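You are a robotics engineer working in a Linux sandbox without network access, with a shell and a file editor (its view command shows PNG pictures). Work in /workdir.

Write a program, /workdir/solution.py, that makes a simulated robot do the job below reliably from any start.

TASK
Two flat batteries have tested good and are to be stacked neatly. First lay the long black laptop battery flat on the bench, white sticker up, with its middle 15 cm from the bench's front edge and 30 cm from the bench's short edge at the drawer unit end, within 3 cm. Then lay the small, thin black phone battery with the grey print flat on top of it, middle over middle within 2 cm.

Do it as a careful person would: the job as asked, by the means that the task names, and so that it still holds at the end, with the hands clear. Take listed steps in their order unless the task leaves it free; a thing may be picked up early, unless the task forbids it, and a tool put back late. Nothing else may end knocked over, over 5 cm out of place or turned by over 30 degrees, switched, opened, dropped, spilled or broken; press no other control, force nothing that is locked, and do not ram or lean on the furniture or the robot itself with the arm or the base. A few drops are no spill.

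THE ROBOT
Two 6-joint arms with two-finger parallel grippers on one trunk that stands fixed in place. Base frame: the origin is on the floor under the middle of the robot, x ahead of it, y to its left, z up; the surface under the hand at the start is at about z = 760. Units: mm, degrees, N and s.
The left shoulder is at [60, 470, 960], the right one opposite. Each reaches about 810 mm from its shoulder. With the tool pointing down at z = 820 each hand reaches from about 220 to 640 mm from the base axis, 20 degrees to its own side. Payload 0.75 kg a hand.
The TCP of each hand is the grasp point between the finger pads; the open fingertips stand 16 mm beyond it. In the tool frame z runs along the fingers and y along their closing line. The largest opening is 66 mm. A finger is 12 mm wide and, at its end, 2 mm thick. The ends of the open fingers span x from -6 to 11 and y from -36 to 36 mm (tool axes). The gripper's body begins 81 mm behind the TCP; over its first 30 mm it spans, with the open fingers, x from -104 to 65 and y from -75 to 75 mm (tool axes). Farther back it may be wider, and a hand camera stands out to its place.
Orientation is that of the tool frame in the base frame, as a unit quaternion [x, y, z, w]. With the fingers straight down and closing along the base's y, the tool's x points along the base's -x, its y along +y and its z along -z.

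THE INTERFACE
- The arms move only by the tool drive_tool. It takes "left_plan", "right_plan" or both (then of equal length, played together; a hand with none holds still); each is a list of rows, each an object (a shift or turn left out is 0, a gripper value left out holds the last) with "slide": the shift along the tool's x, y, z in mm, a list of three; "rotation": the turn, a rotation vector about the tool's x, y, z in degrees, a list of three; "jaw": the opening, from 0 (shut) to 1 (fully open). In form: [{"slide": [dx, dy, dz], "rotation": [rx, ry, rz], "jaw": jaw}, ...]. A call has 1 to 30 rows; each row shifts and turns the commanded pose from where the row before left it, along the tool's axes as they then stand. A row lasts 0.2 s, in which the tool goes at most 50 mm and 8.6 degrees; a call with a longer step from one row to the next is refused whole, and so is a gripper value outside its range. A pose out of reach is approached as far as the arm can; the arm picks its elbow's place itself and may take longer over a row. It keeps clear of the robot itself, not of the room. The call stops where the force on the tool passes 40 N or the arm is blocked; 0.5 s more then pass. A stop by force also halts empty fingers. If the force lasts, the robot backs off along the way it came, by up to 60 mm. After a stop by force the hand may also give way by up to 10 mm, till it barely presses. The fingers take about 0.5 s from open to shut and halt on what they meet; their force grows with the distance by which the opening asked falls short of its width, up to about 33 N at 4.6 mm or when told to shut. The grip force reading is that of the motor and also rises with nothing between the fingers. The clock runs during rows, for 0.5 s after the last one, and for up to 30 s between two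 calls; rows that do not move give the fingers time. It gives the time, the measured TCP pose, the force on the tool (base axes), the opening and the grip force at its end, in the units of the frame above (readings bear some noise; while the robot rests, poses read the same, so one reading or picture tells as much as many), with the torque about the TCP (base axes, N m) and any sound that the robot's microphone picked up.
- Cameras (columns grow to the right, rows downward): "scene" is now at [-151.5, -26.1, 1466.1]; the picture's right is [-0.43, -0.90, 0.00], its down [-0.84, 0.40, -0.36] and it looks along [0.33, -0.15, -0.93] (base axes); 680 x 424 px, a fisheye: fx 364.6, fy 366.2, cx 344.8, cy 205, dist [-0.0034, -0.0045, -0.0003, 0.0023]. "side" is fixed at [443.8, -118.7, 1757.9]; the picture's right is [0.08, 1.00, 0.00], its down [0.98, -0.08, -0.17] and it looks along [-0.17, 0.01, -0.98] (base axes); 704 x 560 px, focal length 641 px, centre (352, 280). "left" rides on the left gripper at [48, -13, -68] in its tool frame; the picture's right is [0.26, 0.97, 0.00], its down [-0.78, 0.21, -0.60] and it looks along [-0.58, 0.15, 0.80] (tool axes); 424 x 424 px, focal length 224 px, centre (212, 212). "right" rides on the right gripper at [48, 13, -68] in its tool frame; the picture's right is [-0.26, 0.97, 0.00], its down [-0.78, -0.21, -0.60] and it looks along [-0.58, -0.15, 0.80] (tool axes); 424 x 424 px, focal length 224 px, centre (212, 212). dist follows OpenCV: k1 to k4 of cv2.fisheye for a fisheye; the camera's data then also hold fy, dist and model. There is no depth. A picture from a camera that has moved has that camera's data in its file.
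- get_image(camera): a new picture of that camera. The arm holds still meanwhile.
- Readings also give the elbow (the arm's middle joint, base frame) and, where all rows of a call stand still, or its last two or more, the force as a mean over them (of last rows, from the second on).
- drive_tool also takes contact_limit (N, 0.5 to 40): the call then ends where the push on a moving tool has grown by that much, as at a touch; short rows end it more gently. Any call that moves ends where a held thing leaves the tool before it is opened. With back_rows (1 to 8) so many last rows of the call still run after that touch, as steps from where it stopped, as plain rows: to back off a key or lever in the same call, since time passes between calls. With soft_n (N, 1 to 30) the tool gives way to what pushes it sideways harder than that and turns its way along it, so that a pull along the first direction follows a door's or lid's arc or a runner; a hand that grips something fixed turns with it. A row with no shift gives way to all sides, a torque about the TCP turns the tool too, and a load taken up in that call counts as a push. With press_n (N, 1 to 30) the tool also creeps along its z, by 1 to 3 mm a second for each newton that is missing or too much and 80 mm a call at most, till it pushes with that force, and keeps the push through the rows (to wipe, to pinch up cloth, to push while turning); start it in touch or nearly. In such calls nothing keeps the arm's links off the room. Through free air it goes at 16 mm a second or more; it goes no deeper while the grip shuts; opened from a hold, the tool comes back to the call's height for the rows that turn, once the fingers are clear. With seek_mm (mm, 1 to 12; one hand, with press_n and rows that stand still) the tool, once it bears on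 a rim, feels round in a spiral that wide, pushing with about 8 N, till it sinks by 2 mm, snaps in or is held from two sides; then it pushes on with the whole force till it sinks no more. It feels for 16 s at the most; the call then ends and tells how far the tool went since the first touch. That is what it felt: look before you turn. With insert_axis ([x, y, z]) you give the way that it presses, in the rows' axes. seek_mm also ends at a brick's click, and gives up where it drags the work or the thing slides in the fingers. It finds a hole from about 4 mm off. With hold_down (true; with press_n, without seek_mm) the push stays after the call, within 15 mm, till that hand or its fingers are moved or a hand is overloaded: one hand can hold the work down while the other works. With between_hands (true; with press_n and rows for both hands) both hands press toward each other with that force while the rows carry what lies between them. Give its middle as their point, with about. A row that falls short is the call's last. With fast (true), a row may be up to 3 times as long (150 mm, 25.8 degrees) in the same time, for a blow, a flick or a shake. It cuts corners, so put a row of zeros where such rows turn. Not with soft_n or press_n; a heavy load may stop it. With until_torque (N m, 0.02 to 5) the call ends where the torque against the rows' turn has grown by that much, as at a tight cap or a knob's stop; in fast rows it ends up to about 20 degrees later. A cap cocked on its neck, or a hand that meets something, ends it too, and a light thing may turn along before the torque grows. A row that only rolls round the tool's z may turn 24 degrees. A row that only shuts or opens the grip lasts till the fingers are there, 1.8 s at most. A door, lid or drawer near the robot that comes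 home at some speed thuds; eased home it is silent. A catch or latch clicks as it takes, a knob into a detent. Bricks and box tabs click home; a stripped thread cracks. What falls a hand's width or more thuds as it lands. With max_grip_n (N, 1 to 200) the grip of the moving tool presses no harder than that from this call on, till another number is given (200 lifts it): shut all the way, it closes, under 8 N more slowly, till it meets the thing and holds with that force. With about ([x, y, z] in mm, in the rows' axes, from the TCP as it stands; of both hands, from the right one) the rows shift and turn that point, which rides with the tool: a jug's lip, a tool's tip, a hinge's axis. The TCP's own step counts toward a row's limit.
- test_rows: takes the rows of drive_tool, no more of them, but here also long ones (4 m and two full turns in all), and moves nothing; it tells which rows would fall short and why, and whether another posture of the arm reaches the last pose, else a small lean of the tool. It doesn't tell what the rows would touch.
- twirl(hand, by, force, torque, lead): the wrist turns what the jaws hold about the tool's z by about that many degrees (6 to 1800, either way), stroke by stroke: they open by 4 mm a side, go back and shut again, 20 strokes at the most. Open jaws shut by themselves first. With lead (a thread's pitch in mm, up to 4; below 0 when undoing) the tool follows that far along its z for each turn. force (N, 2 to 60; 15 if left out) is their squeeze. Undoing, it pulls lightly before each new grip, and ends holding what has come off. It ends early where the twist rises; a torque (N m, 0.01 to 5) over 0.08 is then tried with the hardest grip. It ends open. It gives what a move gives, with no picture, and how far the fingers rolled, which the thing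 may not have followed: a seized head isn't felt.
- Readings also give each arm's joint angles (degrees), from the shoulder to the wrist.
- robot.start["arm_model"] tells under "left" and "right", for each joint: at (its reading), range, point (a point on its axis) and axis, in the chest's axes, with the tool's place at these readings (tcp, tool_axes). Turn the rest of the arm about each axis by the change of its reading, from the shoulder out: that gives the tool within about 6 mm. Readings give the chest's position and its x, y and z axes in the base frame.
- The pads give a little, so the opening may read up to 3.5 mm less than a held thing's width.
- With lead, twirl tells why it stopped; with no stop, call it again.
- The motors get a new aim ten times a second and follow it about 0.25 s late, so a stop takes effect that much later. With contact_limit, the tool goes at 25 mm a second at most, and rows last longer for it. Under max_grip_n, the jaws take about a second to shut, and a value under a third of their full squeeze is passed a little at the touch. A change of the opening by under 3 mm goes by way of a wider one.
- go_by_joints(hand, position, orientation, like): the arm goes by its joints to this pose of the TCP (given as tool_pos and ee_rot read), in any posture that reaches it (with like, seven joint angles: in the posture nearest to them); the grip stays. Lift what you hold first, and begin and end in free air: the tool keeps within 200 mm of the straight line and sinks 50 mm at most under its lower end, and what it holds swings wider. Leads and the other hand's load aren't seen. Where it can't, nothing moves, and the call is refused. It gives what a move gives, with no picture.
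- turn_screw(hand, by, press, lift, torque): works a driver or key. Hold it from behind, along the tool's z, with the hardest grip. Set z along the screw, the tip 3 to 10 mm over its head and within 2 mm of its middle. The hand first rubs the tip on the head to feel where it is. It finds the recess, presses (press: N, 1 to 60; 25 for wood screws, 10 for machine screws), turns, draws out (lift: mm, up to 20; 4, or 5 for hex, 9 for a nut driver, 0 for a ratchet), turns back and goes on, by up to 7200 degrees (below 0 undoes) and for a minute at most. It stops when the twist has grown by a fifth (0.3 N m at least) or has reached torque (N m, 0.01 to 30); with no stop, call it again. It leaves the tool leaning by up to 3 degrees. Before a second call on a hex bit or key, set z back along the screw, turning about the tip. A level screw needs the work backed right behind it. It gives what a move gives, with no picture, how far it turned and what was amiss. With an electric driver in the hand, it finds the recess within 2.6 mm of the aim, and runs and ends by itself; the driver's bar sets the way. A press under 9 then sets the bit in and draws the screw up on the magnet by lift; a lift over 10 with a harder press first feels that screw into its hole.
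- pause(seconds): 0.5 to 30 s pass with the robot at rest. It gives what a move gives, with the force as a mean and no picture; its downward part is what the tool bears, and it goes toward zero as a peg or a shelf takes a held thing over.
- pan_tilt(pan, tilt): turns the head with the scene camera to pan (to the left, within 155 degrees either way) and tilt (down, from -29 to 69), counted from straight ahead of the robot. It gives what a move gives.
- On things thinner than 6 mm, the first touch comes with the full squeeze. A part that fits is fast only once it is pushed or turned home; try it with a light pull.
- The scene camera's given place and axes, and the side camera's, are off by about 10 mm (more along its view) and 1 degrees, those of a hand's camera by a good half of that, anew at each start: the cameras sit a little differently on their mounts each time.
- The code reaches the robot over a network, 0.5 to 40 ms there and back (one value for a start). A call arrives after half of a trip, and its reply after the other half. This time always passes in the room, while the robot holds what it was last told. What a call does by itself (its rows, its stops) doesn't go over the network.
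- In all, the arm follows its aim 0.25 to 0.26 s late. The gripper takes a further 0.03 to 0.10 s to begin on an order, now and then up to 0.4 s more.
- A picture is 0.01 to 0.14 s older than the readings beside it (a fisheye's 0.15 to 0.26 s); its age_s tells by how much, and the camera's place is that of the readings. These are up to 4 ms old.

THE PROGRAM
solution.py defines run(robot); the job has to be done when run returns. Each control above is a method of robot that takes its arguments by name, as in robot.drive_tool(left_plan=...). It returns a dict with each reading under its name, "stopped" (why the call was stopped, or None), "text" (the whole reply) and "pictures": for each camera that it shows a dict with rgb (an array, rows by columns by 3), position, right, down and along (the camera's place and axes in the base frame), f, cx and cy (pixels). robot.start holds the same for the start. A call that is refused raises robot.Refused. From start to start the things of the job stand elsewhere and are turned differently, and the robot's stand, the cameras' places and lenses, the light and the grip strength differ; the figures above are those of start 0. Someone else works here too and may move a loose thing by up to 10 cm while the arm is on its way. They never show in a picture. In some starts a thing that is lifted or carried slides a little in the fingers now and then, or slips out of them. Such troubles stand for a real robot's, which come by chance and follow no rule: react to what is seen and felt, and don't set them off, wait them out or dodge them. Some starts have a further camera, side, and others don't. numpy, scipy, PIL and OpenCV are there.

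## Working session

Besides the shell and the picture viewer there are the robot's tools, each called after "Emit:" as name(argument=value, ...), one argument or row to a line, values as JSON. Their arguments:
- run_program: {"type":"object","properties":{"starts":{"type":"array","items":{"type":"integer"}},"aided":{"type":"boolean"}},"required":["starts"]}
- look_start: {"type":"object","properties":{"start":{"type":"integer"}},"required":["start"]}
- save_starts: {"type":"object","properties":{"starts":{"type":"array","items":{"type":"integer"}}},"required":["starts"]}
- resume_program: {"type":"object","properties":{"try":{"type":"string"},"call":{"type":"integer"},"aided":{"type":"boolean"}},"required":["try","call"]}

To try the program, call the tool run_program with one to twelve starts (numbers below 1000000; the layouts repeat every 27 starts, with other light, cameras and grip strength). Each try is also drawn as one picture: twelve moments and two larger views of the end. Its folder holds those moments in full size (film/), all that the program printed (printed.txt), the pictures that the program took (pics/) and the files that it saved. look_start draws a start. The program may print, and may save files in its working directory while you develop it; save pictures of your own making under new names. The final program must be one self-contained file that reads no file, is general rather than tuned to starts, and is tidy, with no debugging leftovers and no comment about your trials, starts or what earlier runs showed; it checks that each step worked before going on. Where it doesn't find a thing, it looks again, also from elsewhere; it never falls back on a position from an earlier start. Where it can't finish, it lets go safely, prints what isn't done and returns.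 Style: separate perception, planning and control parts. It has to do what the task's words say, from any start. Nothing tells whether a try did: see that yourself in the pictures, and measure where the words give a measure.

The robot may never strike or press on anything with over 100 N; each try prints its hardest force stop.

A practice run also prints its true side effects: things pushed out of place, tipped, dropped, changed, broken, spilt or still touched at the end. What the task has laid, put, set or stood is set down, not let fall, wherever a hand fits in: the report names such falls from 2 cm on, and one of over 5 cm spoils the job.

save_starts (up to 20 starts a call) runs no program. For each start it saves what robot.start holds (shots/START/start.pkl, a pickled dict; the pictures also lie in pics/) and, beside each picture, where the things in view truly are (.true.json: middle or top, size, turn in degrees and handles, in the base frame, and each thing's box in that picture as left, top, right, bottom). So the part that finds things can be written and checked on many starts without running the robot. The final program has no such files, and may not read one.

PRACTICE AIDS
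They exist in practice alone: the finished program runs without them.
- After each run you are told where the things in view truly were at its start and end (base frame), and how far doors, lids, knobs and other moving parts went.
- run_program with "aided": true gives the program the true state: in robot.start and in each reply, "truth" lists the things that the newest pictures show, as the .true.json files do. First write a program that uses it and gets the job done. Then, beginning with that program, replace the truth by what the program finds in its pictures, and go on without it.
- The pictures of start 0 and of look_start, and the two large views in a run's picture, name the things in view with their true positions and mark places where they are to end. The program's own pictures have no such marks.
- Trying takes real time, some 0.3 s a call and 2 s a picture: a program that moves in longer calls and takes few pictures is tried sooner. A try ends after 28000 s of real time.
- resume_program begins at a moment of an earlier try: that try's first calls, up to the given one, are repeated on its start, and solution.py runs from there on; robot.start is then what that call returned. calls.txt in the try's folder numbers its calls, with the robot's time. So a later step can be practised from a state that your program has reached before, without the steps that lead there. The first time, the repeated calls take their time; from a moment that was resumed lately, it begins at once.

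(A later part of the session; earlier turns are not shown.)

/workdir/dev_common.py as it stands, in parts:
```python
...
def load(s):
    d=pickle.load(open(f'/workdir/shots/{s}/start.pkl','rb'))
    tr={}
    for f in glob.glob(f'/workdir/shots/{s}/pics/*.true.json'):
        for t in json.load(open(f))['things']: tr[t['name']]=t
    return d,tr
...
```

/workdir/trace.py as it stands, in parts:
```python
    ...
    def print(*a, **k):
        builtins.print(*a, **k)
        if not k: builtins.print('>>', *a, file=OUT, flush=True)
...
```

```bash
cd /workdir && cat src/f_arm.py src/g_job.py; cat trace.py rec.py lib.py
```

```text
# ======================================== Control =========================================

class Arm:
    """One arm, moved by feedback on its readings. Its poses are those of the fingertips.

    The hand truly stands some degrees off its readings. skew is the rotation from the read
    attitude to the true one, as last seen from a battery that lies level.
    """
    SLACK = np.array([0.1, 0.8, 0.0, 0.35, 0.0, 0.15, 0.0])  # how far friction holds each joint back

    def __init__(self, robot, side):
        self.robot, self.side = robot, side
        self.reading = robot.start
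        self.model = ArmModel(robot.start, side)
        self.skew = Rotation.identity()
        self.lag = np.zeros(7)
        self.mount = self.read_tool.inv() * camera_pose(robot.start["pictures"][side])

    @property
    def read_tool(self):
        return Pose(np.array(self.reading[self.side + "_tool_pos"], float),
                    Rotation.from_quat(self.reading[self.side + "_ee_rot"]))

    @property
    def pose(self):
        tool = self.read_tool
        return Pose(tool.apply(TIP), self.skew * tool.r)

    @property
    def joints(self):
        return np.array(self.reading[self.side + "_joint angles"], float)

    @property
    def opening(self):
        return self.reading[self.side + "_width"]

    def look(self):
        picture = self.robot.get_image(camera=self.side)["pictures"][self.side]
        tool = self.pose.shifted(-self.pose.r.apply(TIP))
        return hide_fingers(View(picture, tool * self.mount), tool, self.opening)

    def level_by(self, seen):
        """Take a battery just seen as level; returns its pose under the corrected attitude."""
        in_hand = self.pose.inv() * seen
        skew = (seen.levelled().r * seen.r.inv() * self.skew).as_rotvec(degrees=True)
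        self.skew = Rotation.from_rotvec(skew / max(1, np.linalg.norm(skew) / 12), degrees=True)
        return self.pose * in_hand

    def _drive(self, rows):
        """Play rows; returns whether they all ran."""
        for first in range(0, len(rows), 30):
            self.reading = self.robot.drive_tool(**{self.side + "_plan": rows[first:first + 30]})
            if self.reading["stopped"]:
                return False
        return True

    def set_jaws(self, opening):
        """Open or shut, once more if a stop halted the fingers."""
        rows = [{"jaw": opening / FULL_OPENING}, {}]
        return self._drive(rows) or self._drive(rows)

    def _as_read(self, goal):
        """The goal in terms of the readings, leaning the hand further if it is out of reach."""
        read = Pose(goal.p, self.skew.inv() * goal.r)
        outward = turn(self.model.azimuth(goal.p)).apply([0, -1, 0])
        for _ in range(10):
            if self.model.spare_reach(read) < 10:
                read = Pose(read.p, Rotation.from_rotvec(outward, degrees=True) * read.r)
        return read

    def move(self, goal, step=10.0):
        """One move from the read pose to goal, with the slack of reversing joints taken up first."""
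        tool, before, goal = self.read_tool, self.joints, self._as_read(goal)
        start = Pose(tool.apply(TIP), tool.r)
        jacobian = self.model.jacobian(before, start.p)
        wanted = np.linalg.pinv(jacobian) @ np.r_[goal.p - start.p, (goal.r * start.r.inv()).as_rotvec(True)]
        take_up = (np.sign(wanted) * self.SLACK - self.lag) * (abs(wanted) > 0.25)
        shift, spin = np.split(jacobian @ take_up, 2)
        taken_up = Pose(start.p + shift, Rotation.from_rotvec(spin, degrees=True) * start.r)
        path = [start] + self.model.path(start, goal, step, 7.0)
        rows = [self._row(a, b) for a, b in [(start, taken_up), *zip(path, path[1:])]]
        ran = self._drive(rows + [{}])
        moved = self.joints - before
        self.lag = np.where(abs(moved) > 0.4, np.sign(moved) * self.SLACK,
                            np.clip(self.lag + take_up + wanted - moved, -self.SLACK, self.SLACK))
        return ran

    @staticmethod
    def _row(start, end):
        change = start.inv() * end
        return {"slide": (change.apply(-TIP) + TIP).tolist(), "rotation": change.r.as_rotvec(True).tolist()}

    def settle(self, goal, tolerance=2.0, tries=4):
        """Move until the readings are near goal; heights, which the arm holds worst, count half."""
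        for _ in range(tries):
            self.move(goal)
            if np.linalg.norm((goal.p - self.pose.p) * [1, 1, 0.5]) < tolerance:
                return

    def travel(self, goal):
        """A long move through free air, which begins and ends well above the bench."""
        safe = BENCH_Z + 130
        if self.pose.p[2] < safe - 20:
            self.move(self.pose.at_height(safe), 20)
        self.skew = Rotation.identity()
        over = goal.at_height(max(goal.p[2], safe))
        if not (self.move(over, 35) or self.move(over, 20)) and np.linalg.norm(over.p - self.pose.p) > 60:
            raise Setback(f"the {self.side} arm was stopped on its way")
        if goal.p[2] < safe:
            self.move(goal, 20)

    def rest(self):
        if np.linalg.norm(rest_pose(self.model).p - self.pose.p) > 50:
            self.travel(rest_pose(self.model))

    def lower_until_touch(self, goal, overshoot):
        """Sink toward goal in short steps until the hand stalls or is overshoot below it."""
        stalls = 0
        for _ in range(25):
            z = self.pose.p[2]
            if z < goal.p[2] - overshoot or stalls >= (2 if z < goal.p[2] + 7 else 4):
                return
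            if not self.move(goal.at_height(z - np.clip((z - goal.p[2]) / 2, 3, 8))):
                return
            stalls = stalls + 1 if z - self.pose.p[2] < 1.0 else 0

    def calibrate(self):
        """Find the camera's mount from the fingers' outline against the wall."""
        for heading, lean in ((0, 70), (-25, 70), (25, 70), (0, 95)):
            self.travel(rest_pose(self.model, heading, lean))
            outlines = []
            for opening in (43.0, FULL_OPENING):
                self.set_jaws(opening)
                outlines.append(FingerOutline(self.look(), self.opening))
            mount, share = calibrate_mount(outlines, self.mount)
            if share > 0.8:
                self.mount = mount
                return
        print(f"The {self.side} camera's mount could not be checked; its given place is used.")


class Handling:
    """One hand picks one battery up, carries it low over the bench and sets it down."""

    def __init__(self, arm, battery, grip, poses):
        self.arm, self.battery, self.grip = arm, battery, grip
        self.poses = poses  # where the batteries were last known to be; kept up to date
        self.load = None    # the battery's pose in the hand, while it is held
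        self.tried = False  # whether the hand has come down to the battery

    def observe(self, battery):
        """Look at a battery that lies on the bench, from higher up if it is not where expected."""
        for radius in (50, 160):
            view = self.arm.look()
            if battery is LAPTOP:
                view = view.hiding_battery(PHONE, self.poses[PHONE])
            sighting = track_print(view, battery, self.poses[battery].levelled(), radius)
            if sighting:
                self.poses[battery] = self.arm.level_by(sighting.pose)
                return self.poses[battery]
            self.arm.move(self.arm.pose.at_height(BENCH_Z + 170), 20)
        raise Setback(f"the {battery.name} was not where it had been seen")

    def preview_stack(self):
        """See the laptop battery from the pose in which the phone battery will be laid on it."""
        def hand(height):
            return self.grip.hand(PHONE, self.grip.laid(on_top_of(self.poses[LAPTOP]))).shifted(height * UP)

        expected = self.poses[LAPTOP]
        self.arm.travel(hand(80))
        self.observe(LAPTOP)
        self.arm.settle(hand(35), 4)
        if flat_distance(self.observe(LAPTOP).p, expected.p) > 35:
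            raise Setback("the laptop battery has been moved")
        return on_top_of(self.poses[LAPTOP]), self.arm.skew

    def misalignment(self, goal):
        """How far the hand is off its line of descent; under 1 the fingers will pass the battery."""
        heading, _, roll = attitude_angles(self.arm.pose.r)
        along, across, _ = turn(-heading).apply(self.arm.pose.p - goal.p)
        play = (self.grip.opening(self.battery) - self.grip.width(self.battery)) / 2
        twist = wrap(heading - attitude_angles(goal.r)[0])
        return max(abs(across) / min(0.7 * play, 4), abs(along) / 7, abs(twist) / 4, abs(roll) / 3)

    def approach(self):
        """Bring the fingers down round the battery, looking again before each stage."""
        arm, battery = self.arm, self.battery
        planned = before = self.poses[battery]
        stages = [70, 38, battery.size[2] + 10]
        arm.travel(self.grip.hand(battery, planned).shifted(100 * UP))
        for _ in range(18):
            pose = self.observe(battery)
            if flat_distance(pose.p, planned.p) > 45:
                raise Setback(f"the {battery.name} has been moved")
            goal = self.grip.hand(battery, pose)
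            height, off = arm.pose.p[2] - goal.p[2], self.misalignment(goal)
            steady, before = flat_distance(pose.p, before.p) < 3 + height / 10, pose
            if height < (2.0 if battery is PHONE else 7.0) and off < 1.5:
                return goal
            if height < stages[2] + 8 and steady and off < 1:
                if battery is PHONE:
                    arm.lower_until_touch(goal, 2.0)
                else:
                    arm.settle(goal.shifted(3 * UP), 1.5)
                continue
            if height < battery.size[2] + 3:
                arm.settle(arm.pose.at_height(goal.p[2] + stages[2]), 3)
            self.tried = self.tried or height < stages[1]
            stage = 0 if off > 12 or height > 85 else 1 if off > 5 or height > 50 else 2
            arm.settle(goal.shifted(stages[stage] * UP), (4, 3, 1.5)[stage])
        raise Setback(f"the fingers did not get round the {battery.name}")

    def holds(self):
        return abs(self.arm.opening - self.grip.width(self.battery)) < 5

    def check_hold(self):
        if not self.holds():
            self.load = None
            raise Setback(f"the {self.battery.name} slipped out of the fingers")
        self.poses[self.battery] = (self.arm.pose * self.load).levelled()

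    def look_at_load(self):
        sighting = track_print(self.arm.look(), self.battery, self.arm.pose * self.load, 25)
        if sighting:
            self.load = self.arm.pose.inv() * sighting.pose

    def pick(self):
        self.arm.set_jaws(self.grip.opening(self.battery))
        self.approach()
        load = self.arm.pose.inv() * self.poses[self.battery]
        self.load = Pose(load.p * [1, 0, 1], load.r)
        self.arm.set_jaws(0)
        if not self.holds():
            raise Setback(f"the fingers did not close on the {self.battery.name}")

    def hand_for(self, pose):
        """Where the hand must be for the battery to have this pose, within the leans it can take."""
        heading, lean, roll = attitude_angles((pose * self.load.inv()).r)
        rotation = attitude(heading, np.clip(lean, -10, 40), np.clip(roll, -8, 8))
        return Pose(pose.p - rotation.apply(self.load.p), rotation)

    def carry(self, place, skew, clearance):
        """Lift the battery to just above the higher of its two places and take it over to place."""
        arm, start = self.arm, self.poses[self.battery]
        rise = clearance + max(0, place.p[2] - start.p[2])
        arm.settle(arm.pose.shifted(rise * UP), 2.5, 6)
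        self.check_hold()
        self.look_at_load()
        arm.skew = skew or arm.skew
        over = place.at_height(start.p[2] + rise)
        for waypoint in arm.model.path(arm.pose, self.hand_for(over), 30, 15):
            arm.settle(waypoint.at_height(self.hand_for(over).p[2]), 4, 3)
            self.check_hold()
        self.look_at_load()
        arm.settle(self.hand_for(over), 2.5)
        self.check_hold()
        arm.lower_until_touch(self.hand_for(place), 12)
        self.check_hold()
        self.load = None
        arm.set_jaws(self.grip.opening(self.battery))

    def let_go(self):
        """Set down whatever is still held, and rise clear with open fingers."""
        arm = self.arm
        if self.load is not None and arm.opening > 10:
            arm.lower_until_touch(arm.pose.at_height(BENCH_Z + 5), 15)
            arm.set_jaws(min(arm.opening + 22, FULL_OPENING))
        if arm.pose.p[2] < BENCH_Z + 60:
            arm.settle(arm.pose.shifted(45 * UP), 8, 3)
        arm.set_jaws(FULL_OPENING)


# ======================================== The job =========================================

class Job:
    """Measures the scene, does the next thing that is missing, and measures again."""
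    ROUNDS = 14

    def __init__(self, robot):
        self.robot = robot
        self.arms = {side: Arm(robot, side) for side in ("left", "right")}
        self.poses = {}
        self.bench = None
        self.lookouts = None
        self.failed_surveys = 0
        self.failed_grips = []

    def rest(self, but=None):
        for arm in self.arms.values():
            if arm is not but:
                arm.rest()

    def search_views(self):
        """Views of the bench within reach, each with the patch it covers: head first, then hands."""
        self.rest()
        for pan, tilt in ((-5, 50), (20, 45), (-30, 45)):
            self.robot.pan_tilt(pan=pan, tilt=tilt)
            self.robot.pause(seconds=0.5)
            yield View(self.robot.get_image(camera="scene")["pictures"]["scene"]), np.array([450, 0, 0]), 380
        for arm in self.arms.values():
            self.rest(but=arm)
            for pose in sweep_lookouts(arm.model):
                arm.travel(pose)
                yield arm.look(), pose.p + turn(arm.model.azimuth(pose.p)).apply([70, 0, 0]), 260

    def search(self):
        """Look until both batteries have been seen."""
        for view, middle, radius in self.search_views():
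            for battery in (PHONE, LAPTOP):
                if battery not in self.poses:
                    sighting = search_print(view, battery, np.r_[middle[:2], BENCH_Z + battery.size[2]], radius)
                    if sighting and sighting.score > 0.85:
                        self.poses[battery] = sighting.pose.levelled()
                if battery in self.poses:
                    view = view.hiding_battery(battery, self.poses[battery])
            if len(self.poses) == 2:
                return
        missing = " and the ".join(b.name for b in (LAPTOP, PHONE) if b not in self.poses)
        raise Setback(f"the {missing} could not be found")

    def survey(self):
        """Measure the bench's corner and both batteries with the right hand's camera."""
        if len(self.poses) < 2:
            self.search()
        arm = self.arms["right"]
        self.rest(but=arm)
        self.lookouts = self.lookouts or survey_lookouts(arm.model, self.poses[LAPTOP], self.failed_surveys)
        views, tips = [], []
        for pose in self.lookouts:
            arm.travel(pose)
            views.append(arm.look())
            tips.append(arm.pose.p)
        bench, self.poses = measure_scene(views, tips, self.poses)
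        if bench is None:
            self.lookouts = None
            self.failed_surveys += 1
            raise Setback("the laptop battery and the bench's edges were not all seen")
        self.bench = bench
        if PHONE not in self.poses:
            self.search()

    def stacked(self):
        return flat_distance(self.poses[PHONE].p, self.poses[LAPTOP].p) < 11

    def laptop_in_place(self):
        miss = flat_distance(self.poses[LAPTOP].p, laptop_target(self.bench).p)
        return miss < (23 if self.stacked() else 16)

    def transfer(self, battery, place, stacking=False):
        models = {side: arm.model for side, arm in self.arms.items()}
        grip = choose_grip(models, battery, self.poses, place, self.bench, self.failed_grips)
        arm, surveyed = self.arms[grip.side], self.poses[battery]
        self.rest(but=arm)
        handling = Handling(arm, battery, grip, self.poses)
        try:
            place, skew = handling.preview_stack() if stacking else (place, None)
            handling.pick()
            if not stacking:
                # The readings are off by about as much at the place as they were at the pick.
                offset = self.poses[battery].p - surveyed.p
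                place = place.shifted(offset if np.linalg.norm(offset) < 20 else offset * UP)
            handling.carry(grip.laid(place), skew, 15)
        except Setback:
            if handling.tried:
                self.failed_grips.append((battery, grip.side, grip.width(battery)))
            raise
        finally:
            handling.let_go()

    def next_step(self):
        """Do the first thing that is missing; returns False if there is none."""
        laptop, phone = self.poses[LAPTOP], self.poses[PHONE]
        if not self.laptop_in_place():
            place = laptop_place(self.bench, phone)
            if place is None or gap_between(LAPTOP, laptop, PHONE, phone) < 0:
                self.transfer(PHONE, aside_place(self.bench, laptop, phone))
            else:
                self.transfer(LAPTOP, place)
        elif not self.stacked():
            self.transfer(PHONE, on_top_of(laptop), stacking=True)
        else:
            return False
        return True

    def run(self):
        for arm in self.arms.values():
            arm.calibrate()
        for _ in range(self.ROUNDS):
            try:
                self.survey()
                if not self.next_step():
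                    x, y, _ = self.bench.inv().apply(self.poses[LAPTOP].p)
                    print(f"Done: the laptop battery lies {x:.0f} mm from the front edge and {y:.0f} mm from the "
                          f"short edge, the phone battery {flat_distance(*(p.p for p in self.poses.values())):.0f} mm off its middle.")
                    break
            except Setback as setback:
                print(f"Setback: {setback}.")
        else:
            print("Not done.")
        self.rest()


def run(robot):
    Job(robot).run()

def fmt(v):
    if isinstance(v, Pose): return f"({v.p} y{v.yaw:.1f} t{v.tilt:.1f})"
    if isinstance(v, Battery): return v.name[:6]
    if isinstance(v, Sighting): return f"{fmt(v.pose)} s{v.score:.2f}"
    if isinstance(v, dict): return '{' + ', '.join(f'{fmt(k)}: {fmt(x)}' for k, x in v.items()) + '}'
    if isinstance(v, (tuple, list)): return '[' + ', '.join(map(fmt, v)) + ']'
    if isinstance(v, Rotation): return str(v.as_rotvec(True))
    if isinstance(v, float): return f'{v:.2f}'
    return str(v)
REC = None
def truth(name):
    for n, k, a in REC.log[::-1]:
        for t in a.get('truth', []) if n == 'get_image' else []:
            if t['name'] == name: return f"T{t['centre']} y{t['yaw']:.0f} t{t.get('tilt')}"
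        if n == 'get_image': return ''
def hook(owner, name, show):
    f = owner[name] if isinstance(owner, dict) else getattr(owner, name)
    def g(*a, **k):
        t = time.time(); r = f(*a, **k); s = show(r, *a, **k)
        if s: P(f'#{len(REC.log)} {name}', s, f'[{time.time()-t:.0f}s]' if time.time() - t > 4 else '')
        return r
    owner.__setitem__(name, g) if isinstance(owner, dict) else setattr(owner, name, g)
def rel(h, b):
    a = h.arm; p = h.poses[b]; hd = attitude_angles(a.pose.r); d = turn(-hd[0]).apply(a.pose.p - p.p)
    return f'tip-top {d} hand {hd - [p.yaw, 0, 0]} skew {fmt(a.skew)}'
G = globals()
hook(G, 'calibrate_mount', lambda r, *a: f'{r[0].p} {r[1]:.2f}')
hook(G, 'measure_scene', lambda r, *a: fmt(r) + (f' uv {r[0].inv().apply(r[1][LAPTOP].p)}' if r[0] else '') + f' {truth(LAPTOP.name)} {truth(PHONE.name)}')
hook(G, 'choose_grip', lambda r, m, b, p, pl, *a: f'{r} spare {m[r.side].spare_reach(r.hand(b, p[b])):.0f} {m[r.side].spare_reach(r.hand(b, r.laid(pl))):.0f} place {fmt(pl)}')
hook(Handling, 'observe', lambda r, h, b: f'{fmt(b)} {fmt(r)} s{LAST[0]:.2f} {rel(h, b)} {truth(b.name)}')
hook(Handling, 'look_at_load', lambda r, h: f'load {h.load.p} {attitude_angles(h.load.inv().r)} s{LAST[0]:.2f} at {fmt(h.arm.pose * h.load)} {truth(h.battery.name)}')
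LAST = [0]
hook(G, 'track_print', lambda r, *a: LAST.__setitem__(0, r.score if r else 0))
hook(Arm, 'move', lambda r, a, g, *s: f'   {a.side[0]} at {a.pose.p} err {a.pose.p - g.p} F {a.reading[a.side + "_force"]} w {a.opening}' if a.pose.p[2] < 850 else '')
hook(Arm, 'set_jaws', lambda r, a, o: f'{a.side[0]} {o} -> {a.opening} at {a.pose.p}' if a.pose.p[2] < 900 else '')
hook(Arm, 'lower_until_touch', lambda r, a, g, o: f'err {a.pose.p - g.p}')
def run(robot):
    global REC, print
    import builtins, traceback
    REC = Rec(robot)
    def print(*a, **k):
        builtins.print(*a, **k)
        if not k: builtins.print('>>', *a, file=OUT, flush=True)
    try: Job(REC).run()
    except Exception: P(traceback.format_exc()); raise
    finally:
        import gzip; pickle.dump((REC.start, REC.log), gzip.open('rec.pkl.gz', 'wb', compresslevel=1))

import pickle, time
np.set_printoptions(precision=1, suppress=True, linewidth=200)
OUT = open('out.txt', 'w')
def P(*a): print(*a, file=OUT, flush=True)
class Rec:
    def __init__(s, r): s.r = r; s.start = r.start; s.Refused = r.Refused; s.log = []
    def __getattr__(s, n):
        def f(**k):
            a = getattr(s.r, n)(**k); s.log.append((n, k, a))
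            if a.get('stopped') or (n == 'drive_tool' and not a['text'].startswith('clock')): P('!!', a['stopped'], '|', a['text'].split('clock')[0])
            return a
        return f
import glob,time,pickle,os,sys
from dev_common import runlog, sheet, load, starts
exec(''.join(open(f).read() for f in sorted(glob.glob('/workdir/src/[a-f]_*.py'))))
np.set_printoptions(precision=2,suppress=True,linewidth=200)
```

```bash
cd /workdir && cat runs/010_start7/out.txt | cut -c1-260 | head -230
```

```text
#5 calibrate_mount [ 46.9 -18.4 -67.6] 0.98 
#10 calibrate_mount [ 42.2   5.9 -60.6] 0.99 
#21 measure_scene [([ 189.  -154.5  760. ] y-44.0 t0.0), {laptop: ([ 555.4 -178.1  775.7] y-134.7 t0.0), phone : ([600.  128.1 765.7] y-29.1 t0.0)}] uv [280.  237.5  15.7] T[566.0, -184.0, 768.0] y-135 t0 T[614.0, 123.0, 762.0] y-30 t0 [10s]
#21 choose_grip Grip(side='right', heading=180, lean=18, twist=180) spare 92 52 place ([505.3 -42.9 776. ] y46.0 t0.0) 
#25 observe laptop ([ 562.9 -186.   777.2] y-134.9 t0.0) s0.97 tip-top [ 0.8 10.5 77.9] hand [180.3  12.6  -2.4] skew [-5.1  1.7 -0.1] T[566.0, -184.0, 768.0] y-135 t0 
#26 move    r at [ 562.5 -188.1  828.1] err [-0.4 -2.1 -4.6] F [17.3, 8.6, -1.6] w 59.1 
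#27 observe laptop ([ 565.7 -185.9  779. ] y-135.6 t0.0) s0.97 tip-top [-3.8  0.7 49.1] hand [180.9  18.    1.2] skew [-4.2  2.2 -0.1] T[566.0, -184.0, 768.0] y-135 t0 
#28 move    r at [ 566.3 -185.9  806.6] err [ 0.7 -0.   4.1] F [0.1, -0.6, 5.5] w 59.1 
#29 observe laptop ([ 566.1 -185.7  778.5] y-135.7 t0.0) s0.94 tip-top [ 0.1 -0.3 28.1] hand [180.1  18.6   1.3] skew [-3.3  2.9 -0. ] T[566.0, -184.0, 768.0] y-135 t0 
#30 move    r at [ 567.1 -185.7  791.3] err [1.  0.  1.3] F [2.9, 0.6, 5.7] w 59.1 
#31 observe laptop ([ 566.4 -185.7  777.9] y-135.6 t0.0) s0.91 tip-top [ 0.5 -0.5 13.4] hand [179.9  18.4   0.8] skew [-2.2  3.4  0. ] T[566.0, -184.0, 768.0] y-135 t0 
#32 move    r at [ 566.3 -185.3  767. ] err [-0.1  0.4  0.6] F [4.6, 0.9, 8.1] w 59.1 
#33 observe laptop ([ 568.  -186.7  778.1] y-135.9 t0.0) s0.91 tip-top [ -0.4   2.2 -11.1] hand [180.   18.7   0.6] skew [-1.7  3.1  0. ] T[566.0, -184.0, 768.0] y-135 t0 
#34 set_jaws r 0 -> 36.8 at [ 565.6 -184.3  766.9] 
#35 move    r at [ 561.  -186.4  767.2] err [ -4.7  -2.1 -14.9] F [12.0, 6.2, -12.7] w 36.8 
#36 move    r at [ 561.1 -186.8  772.3] err [-4.5 -2.5 -9.8] F [-0.7, 0.0, -13.6] w 36.8 
#37 move    r at [ 566.1 -184.3  784. ] err [ 0.5 -0.   1.8] F [7.5, 2.8, -11.8] w 36.8 
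#38 look_at_load load [ -3.3  -0.1 -11. ] [179.9  17.4   2.1] s0.90 at ([ 565.9 -184.7  795.4] y-135.8 t2.5) T[565.0, -182.0, 785.0] y-135 t2 
#39 move    r at [ 561.7 -156.9  795.4] err [ 5.3  0.7 13.6] F [-16.7, -11.3, -1.7] w 36.8 
#40 move    r at [ 558.2 -156.1  784.1] err [1.8 1.5 2.2] F [-15.6, -10.5, 1.1] w 36.8 
#41 move    r at [ 547.1 -130.4  782.6] err [0.4 0.6 0.8] F [-19.1, -12.2, 0.3] w 36.8 
#42 move    r at [ 537.8 -104.4  783.2] err [ 0.8 -0.2  1.4] F [-18.4, -15.3, -0.2] w 36.8 
#43 move    r at [527.2 -78.2 782.8] err [-0.2 -0.5  1. ] F [-19.3, -15.9, 0.3] w 36.8 
#44 move    r at [517.3 -51.6 781.6] err [-0.4 -0.7 -0.3] F [-19.8, -17.7, 0.0] w 36.8 
#45 look_at_load load [-2.5  0.1 -7.1] [179.8  16.8   2.4] s0.92 at ([517.7 -51.5 789.1] y-134.0 t0.4) T[518.0, -52.0, 779.0] y-134 t1 
#46 move    r at [517.4 -49.5 784.7] err [-0.1  2.  -1.1] F [-20.6, -18.4, -1.0] w 36.8 
#47 move    r at [517.5 -50.  779. ] err [0.  1.5 1.2] F [2.2, 2.9, 4.5] w 36.8 
#48 move    r at [517.6 -52.2 772.5] err [ 0.1 -0.7 -2.4] F [1.4, 2.0, 2.2] w 36.8 
#49 move    r at [517.7 -52.3 770.4] err [ 0.2 -0.8  0.9] F [-9.4, -10.0, 4.6] w 36.8 
#50 move    r at [518.9 -51.2 770.5] err [1.5 0.3 3.1] F [-4.9, -5.0, 7.6] w 36.8 
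#51 move    r at [520.4 -50.  770.5] err [2.9 1.5 3. ] F [4.0, 2.8, 9.9] w 36.8 
#51 lower_until_touch err [ 2.9  1.5 -0.3] [9s]
#52 set_jaws r 59.0 -> 58.7 at [518.8 -50.4 766.5] 
#53 move    r at [516.2 -53.  800.1] err [ -2.6  -2.6 -11.4] F [0.2, -0.8, -9.6] w 58.7 
#54 set_jaws r 66.0 -> 65.8 at [516.1 -52.8 801.6] 
#63 measure_scene [([ 194.2 -158.6  760. ] y-44.0 t0.0), {laptop: ([510.5 -47.  776.2] y-133.1 t0.0), phone : ([600.7 127.  765.1] y-29.0 t0.0)}] uv [150.  300.   16.2] T[520.0, -50.0, 768.0] y-134 t0 T[614.0, 123.0, 762.0] y-30 t0 [10s]
#63 choose_grip Grip(side='left', heading=0, lean=36, twist=90) spare 89 43 place ([510.5 -47.  781.2] y-133.1 t0.0) 
#67 observe laptop ([518.7 -50.4 776.6] y-132.9 t0.0) s0.98 tip-top [-9.7 -1.5 82.1] hand [89.5 35.5  1.2] skew [ 0.6 -0.8  0. ] T[520.0, -50.0, 768.0] y-134 t0 
#68 move    l at [517.5 -50.2 811.5] err [-1.2  0.2 -3. ] F [-19.8, 22.6, 3.6] w 66.0 
#69 observe laptop ([519.3 -49.9 777. ] y-132.4 t0.0) s0.98 tip-top [-1.2 -1.4 34.5] hand [89.6 36.3  0.2] skew [ 0.5 -1.2  0. ] T[520.0, -50.0, 768.0] y-134 t0 
#70 set_jaws l 65.0 -> 66.0 at [518.  -50.3 811.8] 
#74 observe phone  ([613.8 127.1 764.5] y-29.3 t0.0) s0.99 tip-top [ -9.9  -3.6 108.7] hand [ 0.5 36.3  1.5] skew [ 2.2 -0.7  0. ] T[614.0, 123.0, 762.0] y-30 t0 
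#75 move    l at [614.  128.9 832. ] err [ 0.2  1.8 -0.3] F [-21.0, 11.2, 2.3] w 66.0 
#76 observe phone  ([614.8 125.8 764.4] y-29.1 t0.0) s0.99 tip-top [-2.2  2.3 67.5] hand [-0.5 36.3 -0. ] skew [ 1.5 -0.7  0. ] T[614.0, 123.0, 762.0] y-30 t0 
#77 move    l at [614.4 126.3 799.4] err [-0.4  0.4 -0.8] F [-18.0, 10.6, 4.3] w 66.0 
#78 observe phone  ([614.9 125.5 764.4] y-28.9 t0.0) s0.99 tip-top [-0.8  0.5 35.1] hand [-0.4 35.8 -0.1] skew [ 1.5 -0.6  0. ] T[614.0, 123.0, 762.0] y-30 t0 
#79 move    l at [615.3 124.5 778.2] err [ 0.5 -1.   1. ] F [-10.4, 7.2, 4.5] w 66.0 
#80 observe phone  ([615.1 125.8 764.4] y-28.8 t0.0) s0.98 tip-top [ 0.8 -1.  13.8] hand [ 0.  36.2 -0.5] skew [ 1.5 -0.3  0. ] T[614.0, 123.0, 762.0] y-30 t0 
#81 move    l at [614.4 125.7 769.8] err [-0.7 -0.  -0.3] F [-9.9, 7.1, 5.6] w 66.0 
#82 move    l at [614.1 125.9 764.6] err [-1.   0.1 -1.4] F [-18.4, 12.1, 6.4] w 66.0 
#83 move    l at [615.1 123.6 763.8] err [-0.1 -2.2  2.2] F [-18.3, 12.2, 8.2] w 66.0 
#84 move    l at [617.9 123.4 763.9] err [ 2.8 -2.4  3.1] F [-1.6, 0.9, 4.6] w 65.8 
#84 lower_until_touch err [ 2.8 -2.4  1.7] [6s]
#85 observe phone  ([615.4 126.1 764.4] y-28.8 t0.0) s0.98 tip-top [ 3.5 -1.1 -0.6] hand [ 0.1 36.8 -0.3] skew [ 1.5 -0.2  0. ] T[614.0, 123.0, 762.0] y-30 t0 
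#86 set_jaws l 0 -> 41.9 at [619.2 125.5 763.8] 
#87 move    l at [616.3 127.7 783.7] err [ -3.    2.2 -12.6] F [12.3, -7.2, -10.1] w 41.9 
#88 move    l at [619.8 125.2 795.8] err [ 0.5 -0.3 -0.6] F [10.0, -5.3, -9.7] w 41.9 
#89 look_at_load load [ 2.7  0.1 -3.3] [ 0.2 37.1 -0.7] s0.93 at ([616.2 127.3 796.8] y-28.9 t0.5) T[615.0, 124.0, 794.0] y-30 t0 
#90 move    l at [604.6  97.2 800.2] err [-1.2 -2.6  4.2] F [-15.3, 11.8, -0.2] w 41.9 
#91 move    l at [593.4  73.1 805.1] err [ 1.5 -1.2  9.1] F [-19.3, 16.6, 2.1] w 41.9 
#92 move    l at [592.   74.3 796.5] err [ 0.  -0.1  0.6] F [-13.7, 10.7, 5.1] w 41.9 
#93 move    l at [578.4  49.5 795.4] err [ 0.4  0.6 -0.6] F [-19.4, 16.9, 3.4] w 41.9 
#94 move    l at [565.3  24.2 795.5] err [ 1.2  0.7 -0.5] F [-20.3, 19.3, 2.9] w 41.9 
!! stopped in row 6 (left hand): the held thing left the tool; the commanded pose is now the measured one | 
#95 move    l at [551.1  -2.  796.8] err [ 0.9 -0.   0.8] F [-0.3, 2.2, 0.5] w 0.0 
#96 move    l at [549.1  -1.2 837. ] err [-2.   0.7 -4.8] F [-2.7, 2.7, -10.0] w 0.0 
#97 set_jaws l 66.0 -> 65.8 at [549.7  -2.1 839.1] 
>> Setback: the phone battery slipped out of the fingers.
#107 measure_scene [([ 190.7 -157.4  760. ] y-43.5 t0.0), {laptop: ([507.9 -44.7 776.5] y-133.0 t0.0), phone : ([528.4  -1.3 781.1] y-37.7 t0.0)}] uv [152.5 300.   16.5] T[520.0, -50.0, 768.0] y-134 t0 T[541.0, -7.0, 778.0] y-39 t0 [11s]
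#107 choose_grip Grip(side='left', heading=0, lean=34, twist=90) spare 58 40 place ([507.9 -44.7 781.5] y-133.0 t0.0) 
#111 observe laptop ([519.9 -49.7 775.5] y-133.6 t0.0) s0.98 tip-top [-14.1  -4.8  84.3] hand [90.4 34.   2.4] skew [ 1.5 -1.1 -0. ] T[520.0, -50.0, 768.0] y-134 t0 
#112 move    l at [520.6 -51.6 813.5] err [ 0.7 -1.9  0.3] F [-19.2, 21.4, 2.2] w 65.8 
#113 observe laptop ([519.6 -50.5 776.4] y-133.1 t0.0) s0.98 tip-top [ 1.5 -0.1 37.1] hand [89.8 34.5 -0.6] skew [ 1.  -1.3  0. ] T[520.0, -50.0, 768.0] y-134 t0 
#114 set_jaws l 65.0 -> 65.8 at [520.8 -51.7 813.6] 
#118 observe phone  ([538.1  -2.9 781.1] y-38.1 t0.0) s0.95 tip-top [ -4.9  -3.9 109.5] hand [ 0.6 33.7  2.1] skew [ 2.4 -0.1  0. ] T[541.0, -7.0, 778.0] y-39 t0 
#119 move    l at [536.7  -2.9 847.3] err [-1.4  0.  -1.4] F [4.8, -7.0, 6.0] w 65.8 
#120 observe phone  ([541.4  -5.9 781.1] y-37.9 t0.0) s0.97 tip-top [-5.5 -0.5 66.2] hand [-0.1 35.4 -0.4] skew [ 1.3 -1.1  0.1] T[541.0, -7.0, 778.0] y-39 t0 
#121 move    l at [543.1  -6.1 818.2] err [ 1.7 -0.3  1.4] F [-20.4, 20.7, 2.5] w 65.8 
#122 observe phone  ([541.   -5.5 781.1] y-37.7 t0.0) s0.97 tip-top [ 2.1  0.8 37.1] hand [-0.2 34.1  0.1] skew [ 1.4 -1.1  0. ] T[541.0, -7.0, 778.0] y-39 t0 
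#123 move    l at [541.7  -3.9 793.8] err [0.7 1.6 0.1] F [0.6, -1.0, 4.7] w 65.8 
#124 move    l at [540.5  -5.1 792.7] err [-0.5  0.3 -1.1] F [-12.2, 14.3, 4.1] w 65.8 
#125 observe phone  ([541.3  -5.5 781.2] y-37.8 t0.0) s0.96 tip-top [-0.8 -0.2 11.5] hand [ 0.  33.5  0. ] skew [ 1.5 -0.9  0. ] T[541.0, -7.0, 778.0] y-39 t0 
#126 move    l at [540.8  -5.8 782.6] err [-0.5 -0.3 -3.2] F [-4.2, 3.7, 4.1] w 65.8 
#127 move    l at [540.7  -5.8 780.2] err [-0.6 -0.3  0.6] F [-9.6, 9.9, 6.5] w 65.8 
#128 move    l at [541.6  -7.1 780.4] err [ 0.3 -1.6  3.2] F [-11.4, 11.2, 8.6] w 65.8 
#129 move    l at [542.3  -7.4 780.2] err [ 1.  -2.   2.7] F [-5.0, 3.9, 8.8] w 66.0 
#129 lower_until_touch err [ 1.  -2.   1.3] [7s]
#130 observe phone  ([542.5  -6.5 781.1] y-38.0 t0.0) s0.96 tip-top [ 0.5 -0.9 -0.9] hand [ 0.1 34.4 -0.2] skew [ 1.5 -0.8  0. ] T[542.0, -8.0, 778.0] y-39 t0 
#131 set_jaws l 0 -> 42.1 at [542.7  -8.9 779.9] 
#132 move    l at [540.4  -5.1 780.6] err [ -2.4   3.7 -14.6] F [19.9, -19.9, -7.8] w 42.1 
#133 move    l at [540.2  -5.4 788.6] err [-2.5  3.4 -6.7] F [0.9, -2.0, -8.2] w 42.1 
#134 move    l at [543.9  -8.8 797.3] err [1.2 0.1 2.1] F [7.6, -6.0, -7.2] w 42.1 
#135 look_at_load load [-0.1  0.  -2. ] [ 0.  34.7 -0.6] s0.86 at ([543.1  -8.1 799. ] y-37.8 t0.5) T[543.0, -11.0, 795.0] y-38 t1 
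#136 move    l at [533.8 -32.4 805.7] err [ 1.7 -2.4 11. ] F [-19.5, 23.5, 2.5] w 42.1 [5s]
#137 move    l at [531.6 -31.7 794.4] err [-0.5 -1.6 -0.3] F [-22.5, 23.5, 2.4] w 42.1 
#138 move    l at [521.5 -50.7 794.9] err [1.2 0.5 0.2] F [-21.7, 25.3, 3.6] w 18.2 
!! stopped in row 2 (left hand): the held thing left the tool; the commanded pose is now the measured one | 
#139 move    l at [520.7 -51.  794.6] err [ -0.8  -0.3 -45.3] F [-8.9, 11.0, -0.7] w 0.0 
#140 move    l at [517.3 -46.3 815.3] err [ -4.2   4.4 -24.6] F [-3.9, 3.6, -8.7] w 0.0 
#141 move    l at [522.7 -51.  843.6] err [ 1.3 -0.3  3.7] F [16.8, -19.6, -6.0] w 0.0 
#142 set_jaws l 66.0 -> 65.5 at [522.7 -51.3 845.9] 
>> Setback: the phone battery slipped out of the fingers.
!! stopped in row 2 (left hand): the force on the tool passed its limit at 40 N (the readings are from after the stop); the commanded pose is now the measured one | 
#154 measure_scene [([ 191.8 -154.8  760. ] y-44.0 t0.0), {laptop: ([513.4 -41.3 776.7] y-133.5 t0.0), phone : ([509.  -44.8 781.8] y-42.9 t0.0)}] uv [152.5 305.   16.7] T[526.0, -47.0, 768.0] y-135 t0 T[520.0, -51.0, 778.0] y-44 t0 [13s]
>> Done: the laptop battery lies 153 mm from the front edge and 305 mm from the short edge, the phone battery 6 mm off its middle.
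```

```bash
cd /workdir && cat dev_common.py; ls runs/010_start7 runs/010_start7/pics | head -80
```

```text
import pickle, json, glob, os
import numpy as np
def load(s):
    d=pickle.load(open(f'/workdir/shots/{s}/start.pkl','rb'))
    tr={}
    for f in glob.glob(f'/workdir/shots/{s}/pics/*.true.json'):
        for t in json.load(open(f))['things']: tr[t['name']]=t
    return d,tr
def starts():
    return sorted(int(os.path.basename(p)) for p in glob.glob('/workdir/shots/*'))
from scipy.spatial.transform import Rotation as Rot
from scipy.optimize import least_squares
def camR(p): 
    M=np.array([p['right'],p['down'],p['along']],float).T
    u,_,vt=np.linalg.svd(M); return u@vt
def proj(p,X,R=None,t=None):
    R=camR(p) if R is None else R; t=np.array(p['position'],float) if t is None else t
    c=(X-t)@R
    if p.get('model')=='fisheye':
        r=np.hypot(c[:,0],c[:,1]); th=np.arctan2(r,c[:,2]); k=p['dist']
        td=th*(1+k[0]*th**2+k[1]*th**4+k[2]*th**6+k[3]*th**8)
        return np.c_[p['cx']+p['f']*td*c[:,0]/r,p['cy']+p['fy']*td*c[:,1]/r]
    return np.c_[p['cx']+p['f']*c[:,0]/c[:,2],p['cy']+p['f']*c[:,1]/c[:,2]]
def corners(t):
    s=np.array(t['size'],float)
    if t.get('tilt')==90: s=np.array([s[0],s[2],s[1]])
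    a=np.radians(t['yaw']); R=Rot.from_euler('z',a).as_matrix()
    g=np.array([[i,j,k] for i in(-.5,.5) for j in (-.5,.5) for k in (-.5,.5)])
    return (g*s)@R.T+np.array(t['centre'])
def pnp_boxes(p,things,names=None,prior=30):
    h,w=p['rgb'].shape[:2] if 'rgb' in p else (424,424)
    T=[t for t in things if 'box' in t and 'size' in t and len(t['size'])==3 and 'centre' in t and (names is None or t['name'] in names)]
    R0=camR(p); t0=np.array(p['position'],float)
    def res(x):
        R=Rot.from_rotvec(x[:3]).as_matrix()@R0; r=[]
        for t in T:
            u=proj(p,corners(t),R,t0+x[3:]); b=t['box']
            e=np.r_[u.min(0),u.max(0)]-np.array(b)
            m=np.array([b[0]>1,b[1]>1,b[2]<w-1,b[3]<h-1])
            if m.all(): r+=list(e)
        return np.r_[r,x[3:]/prior]
    o=least_squares(res,np.zeros(6),loss='soft_l1',f_scale=0.7)
    return np.degrees(o.x[:3]),o.x[3:],o.fun[:-3]
from PIL import Image, ImageDraw
def sheet(ims,fn,cols=4,labels=None,gain=1.0,scale=1.0):
    out=[]
    for a in ims:
        a=np.asarray(a)
        if a.ndim==2: a=np.dstack([a]*3)
        a=(255*(np.clip(a,0,255)/255.)**(1/gain)).astype(np.uint8)
        im=Image.fromarray(a)
        if scale!=1: im=im.resize((int(im.width*scale),int(im.height*scale)),Image.BICUBIC)
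        out.append(im)
    w=max(i.width for i in out);h=max(i.height for i in out)
    S=Image.new('RGB',(w*cols,h*((len(out)+cols-1)//cols)))
    for i,im in enumerate(out):
        S.paste(im,(w*(i%cols),h*(i//cols)))
        if labels: ImageDraw.Draw(S).text((w*(i%cols)+3,h*(i//cols)+3),str(labels[i]),fill=(255,255,0))
    S.save(fn)
def runlog(r):
    return pickle.load(open(f'/workdir/runs/{r}/log.pkl','rb'))
runs/010_start7:
calls.txt
film
film.png
out.txt
pics
printed.txt
rec.pkl.gz
solution.py

runs/010_start7/pics:
000_left.json
000_left.png
000_right.json
000_right.png
000_scene.json
000_scene.png
000_side.json
000_side.png
003_left.json
003_left.png
006_left.json
006_left.png
010_right.json
010_right.png
012_right.json
012_right.png
015_scene.json
015_scene.png
018_right.json
018_right.png
020_right.json
020_right.png
022_right.json
022_right.png
024_right.json
024_right.png
029_right.json
029_right.png
032_right.json
032_right.png
034_right.json
034_right.png
036_right.json
036_right.png
038_right.json
038_right.png
045_right.json
045_right.png
053_right.json
053_right.png
068_right.json
068_right.png
070_right.json
070_right.png
073_right.json
073_right.png
075_right.json
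075_right.png
081_left.json
081_left.png
083_left.json
083_left.png
089_left.json
089_left.png
091_left.json
091_left.png
093_left.json
093_left.png
096_left.json
096_left.png
101_left.json
101_left.png
106_left.json
106_left.png
121_right.json
121_right.png
123_right.json
123_right.png
125_right.json
```

```bash
cd /workdir && cat >> lib.py <<'EOF'

import gzip
def rec(r): return pickle.load(gzip.open(f'/workdir/runs/{r}/rec.pkl.gz'))
def calls(r, a, b):
    st, log = rec(r)
    for i in range(a-1, min(b, len(log))):
        n, k, x = log[i]
        s = 'left' if 'left_plan' in k or k.get('camera') == 'left' else 'right'
        rows = k.get(s+'_plan', [])
        print(i+1, n, s, len(rows), 't', x.get('clock'), x.get(s+'_tool_pos'), 'F', x.get(s+'_force'), 'w', x.get(s+'_width'), x.get(s+'_finger_force'), x['stopped'], [(t['name'][:6], t['centre'], t['yaw']) for t in x.get('truth', []) if 'battery' in t['name'] and t['name'][:5] in ('lapto','phone')])
EOF
python -c "
from lib import *
calls('010_start7',130,156)
calls('010_start7',84,97)
"; cat runs/010_start7/printed.txt
```

```text
130 get_image left 0 t None None F None w None None None [('laptop', [521.0, -51.0, 768.0], -134.0), ('phone ', [542.0, -8.0, 778.0], -39.0)]
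131 drive_tool left 2 t 200.4 [538.1, -4.5, 795.0] F [-6.1, 4.9, 7.1] w 42.1 24.6 None [('laptop', [526.0, -47.0, 768.0], -135.0), ('phone ', [542.0, -11.0, 778.0], -38.0)]
132 drive_tool left 4 t 201.8 [535.9, -1.0, 795.8] F [19.9, -19.9, -7.8] w 42.1 25.0 None [('laptop', [526.0, -47.0, 768.0], -135.0), ('phone ', [540.0, -7.0, 779.0], -38.0)]
133 drive_tool left 4 t 203.1 [535.8, -1.3, 803.8] F [0.9, -2.0, -8.2] w 42.1 25.0 None [('laptop', [526.0, -47.0, 768.0], -135.0), ('phone ', [539.0, -7.0, 787.0], -38.0)]
134 drive_tool left 3 t 204.3 [539.2, -4.4, 812.4] F [7.6, -6.0, -7.2] w 42.1 24.5 None [('laptop', [526.0, -47.0, 768.0], -135.0), ('phone ', [543.0, -11.0, 795.0], -38.0)]
135 get_image left 0 t None None F None w None None None [('laptop', [526.0, -47.0, 768.0], -135.0), ('phone ', [543.0, -11.0, 795.0], -38.0)]
136 drive_tool left 5 t 207.5 [529.2, -27.7, 820.7] F [-19.5, 23.5, 2.5] w 42.1 24.8 None [('laptop', [526.0, -47.0, 768.0], -135.0), ('phone ', [533.0, -34.0, 803.0], -41.0)]
137 drive_tool left 4 t 208.9 [527.2, -27.1, 809.5] F [-22.5, 23.5, 2.4] w 42.1 24.3 None [('laptop', [526.0, -47.0, 768.0], -135.0), ('phone ', [531.0, -33.0, 792.0], -41.0)]
138 drive_tool left 5 t 210.6 [517.4, -46.2, 810.1] F [-21.7, 25.3, 3.6] w 18.2 0.0 None [('laptop', [526.0, -47.0, 768.0], -135.0), ('phone ', [520.0, -51.0, 778.0], -44.0)]
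139 drive_tool left 7 t 211.5 [516.7, -46.5, 809.8] F [-8.9, 11.0, -0.7] w 0.0 19.4 stopped in row 2 (left hand): the held thing left the tool; the commanded pose is now the measured one [('laptop', [526.0, -47.0, 768.0], -135.0), ('phone ', [520.0, -51.0, 778.0], -44.0)]
140 drive_tool left 7 t 213.5 [513.6, -42.2, 830.7] F [-3.9, 3.6, -8.7] w 0.0 18.8 None [('laptop', [526.0, -47.0, 768.0], -135.0), ('phone ', [520.0, -51.0, 778.0], -44.0)]
141 drive_tool left 5 t 215.0 [518.6, -46.5, 858.8] F [16.8, -19.6, -6.0] w 0.0 19.6 None [('laptop', [526.0, -47.0, 768.0], -135.0), ('phone ', [520.0, -51.0, 778.0], -44.0)]
142 drive_tool left 2 t 216.4 [518.6, -46.8, 861.1] F [-6.7, 6.8, -7.6] w 65.5 0.1 None [('laptop', [526.0, -47.0, 768.0], -135.0), ('phone ', [520.0, -51.0, 778.0], -44.0)]
143 drive_tool left 5 t 217.9 [517.7, -46.2, 901.3] F [16.8, -20.4, -2.1] w 65.5 0.1 None [('laptop', [526.0, -47.0, 768.0], -135.0), ('phone ', [520.0, -51.0, 778.0], -44.0)]
144 drive_tool left 21 t 218.8 [519.1, -44.3, 912.1] F [-21.4, 25.2, -3.1] w 65.5 0.1 stopped in row 2 (left hand): the force on the tool passed its limit at 40 N (the readings are from after the stop); the commanded pose is now the measured one [('laptop', [526.0, -47.0, 768.0], -135.0), ('phone ', [520.0, -51.0, 778.0], -44.0)]
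145 drive_tool left 30 t 225.4 [542.0, 418.5, 1216.6] F [0.0, -1.7, -9.7] w 65.5 0.1 None [('laptop', [526.0, -47.0, 768.0], -135.0), ('phone ', [520.0, -51.0, 778.0], -44.0)]
146 drive_tool left 4 t 226.7 [543.3, 470.0, 1250.2] F [0.5, -1.5, -11.0] w 65.5 0.1 None [('laptop', [526.0, -47.0, 768.0], -135.0), ('phone ', [520.0, -51.0, 778.0], -44.0)]
147 drive_tool right 18 t 230.9 [416.6, -232.6, 1052.1] F [-19.1, -15.8, -10.2] w 65.8 0.1 None [('laptop', [526.0, -47.0, 768.0], -135.0), ('phone ', [520.0, -51.0, 778.0], -44.0)]
148 get_image right 0 t None None F None w None None None [('laptop', [526.0, -47.0, 768.0], -135.0), ('phone ', [520.0, -51.0, 778.0], -44.0)]
149 drive_tool right 5 t 232.5 [346.5, -162.6, 1037.7] F [18.8, 19.3, 7.5] w 65.8 0.1 None [('laptop', [526.0, -47.0, 768.0], -135.0), ('phone ', [520.0, -51.0, 778.0], -44.0)]
150 get_image right 0 t None None F None w None None None [('laptop', [526.0, -47.0, 768.0], -135.0), ('phone ', [520.0, -51.0, 778.0], -44.0)]
151 drive_tool right 4 t 233.9 [380.9, -139.8, 1028.5] F [-18.8, -19.0, -9.0] w 65.8 0.1 None [('laptop', [526.0, -47.0, 768.0], -135.0), ('phone ', [520.0, -51.0, 778.0], -44.0)]
152 get_image right 0 t None None F None w None None None [('laptop', [526.0, -47.0, 768.0], -135.0), ('phone ', [520.0, -51.0, 778.0], -44.0)]
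153 drive_tool right 5 t 235.5 [437.4, -204.4, 1018.0] F [15.2, 11.9, 5.6] w 65.8 0.1 None [('laptop', [526.0, -47.0, 768.0], -135.0), ('phone ', [520.0, -51.0, 778.0], -44.0)]
154 get_image right 0 t None None F None w None None None [('laptop', [526.0, -47.0, 768.0], -135.0), ('phone ', [520.0, -51.0, 778.0], -44.0)]
155 drive_tool right 17 t 251.8 [537.9, -476.4, 1269.4] F [15.7, 1.3, 10.0] w 65.8 0.0 None [('laptop', [526.0, -47.0, 768.0], -135.0), ('phone ', [520.0, -51.0, 778.0], -44.0)]
84 drive_tool left 3 t 124.9 [612.1, 127.1, 778.7] F [-1.6, 0.9, 4.6] w 65.8 0.0 None [('laptop', [520.0, -50.0, 768.0], -134.0), ('phone ', [614.0, 123.0, 762.0], -30.0)]
85 get_image left 0 t None None F None w None None None [('laptop', [520.0, -50.0, 768.0], -134.0), ('phone ', [614.0, 123.0, 762.0], -30.0)]
86 drive_tool left 2 t 126.7 [613.4, 129.2, 778.6] F [-3.5, 2.0, 6.5] w 41.9 25.3 None [('laptop', [520.0, -50.0, 768.0], -134.0), ('phone ', [615.0, 125.0, 762.0], -30.0)]
87 drive_tool left 6 t 128.5 [610.7, 131.2, 798.7] F [12.3, -7.2, -10.1] w 41.9 24.8 None [('laptop', [520.0, -50.0, 768.0], -134.0), ('phone ', [612.0, 127.0, 782.0], -30.0)]
88 drive_tool left 4 t 129.8 [613.9, 128.9, 810.6] F [10.0, -5.3, -9.7] w 41.9 25.5 None [('laptop', [520.0, -50.0, 768.0], -134.0), ('phone ', [615.0, 124.0, 794.0], -30.0)]
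89 get_image left 0 t None None F None w None None None [('laptop', [520.0, -50.0, 768.0], -134.0), ('phone ', [615.0, 124.0, 794.0], -30.0)]
90 drive_tool left 5 t 131.6 [598.8, 101.2, 815.0] F [-15.3, 11.8, -0.2] w 41.9 24.7 None [('laptop', [520.0, -50.0, 768.0], -134.0), ('phone ', [600.0, 97.0, 799.0], -32.0)]
91 drive_tool left 5 t 133.1 [587.7, 77.3, 819.9] F [-19.3, 16.6, 2.1] w 41.9 24.7 None [('laptop', [520.0, -50.0, 768.0], -134.0), ('phone ', [589.0, 73.0, 803.0], -34.0)]
92 drive_tool left 3 t 134.3 [586.4, 78.3, 811.4] F [-13.7, 10.7, 5.1] w 41.9 24.9 None [('laptop', [520.0, -50.0, 768.0], -134.0), ('phone ', [588.0, 74.0, 795.0], -34.0)]
93 drive_tool left 5 t 135.8 [573.1, 53.7, 810.3] F [-19.4, 16.9, 3.4] w 41.9 25.3 None [('laptop', [520.0, -50.0, 768.0], -134.0), ('phone ', [574.0, 50.0, 793.0], -36.0)]
94 drive_tool left 5 t 137.4 [560.1, 28.6, 810.4] F [-20.3, 19.3, 2.9] w 41.9 25.3 None [('laptop', [520.0, -50.0, 768.0], -134.0), ('phone ', [561.0, 24.0, 793.0], -37.0)]
95 drive_tool left 6 t 139.8 [546.0, 2.5, 811.7] F [-0.3, 2.2, 0.5] w 0.0 17.8 stopped in row 6 (left hand): the held thing left the tool; the commanded pose is now the measured one [('laptop', [520.0, -50.0, 768.0], -134.0), ('phone ', [541.0, -7.0, 778.0], -39.0)]
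96 drive_tool left 7 t 141.8 [544.2, 3.2, 852.0] F [-2.7, 2.7, -10.0] w 0.0 18.1 None [('laptop', [520.0, -50.0, 768.0], -134.0), ('phone ', [541.0, -7.0, 778.0], -39.0)]
97 drive_tool left 2 t 143.1 [544.8, 2.4, 854.1] F [-3.1, 3.0, -7.7] w 65.8 0.1 None [('laptop', [520.0, -50.0, 768.0], -134.0), ('phone ', [541.0, -7.0, 778.0], -39.0)]
Setback: the phone battery slipped out of the fingers.
Setback: the phone battery slipped out of the fingers.
Done: the laptop battery lies 153 mm from the front edge and 305 mm from the short edge, the phone battery 6 mm off its middle.
```

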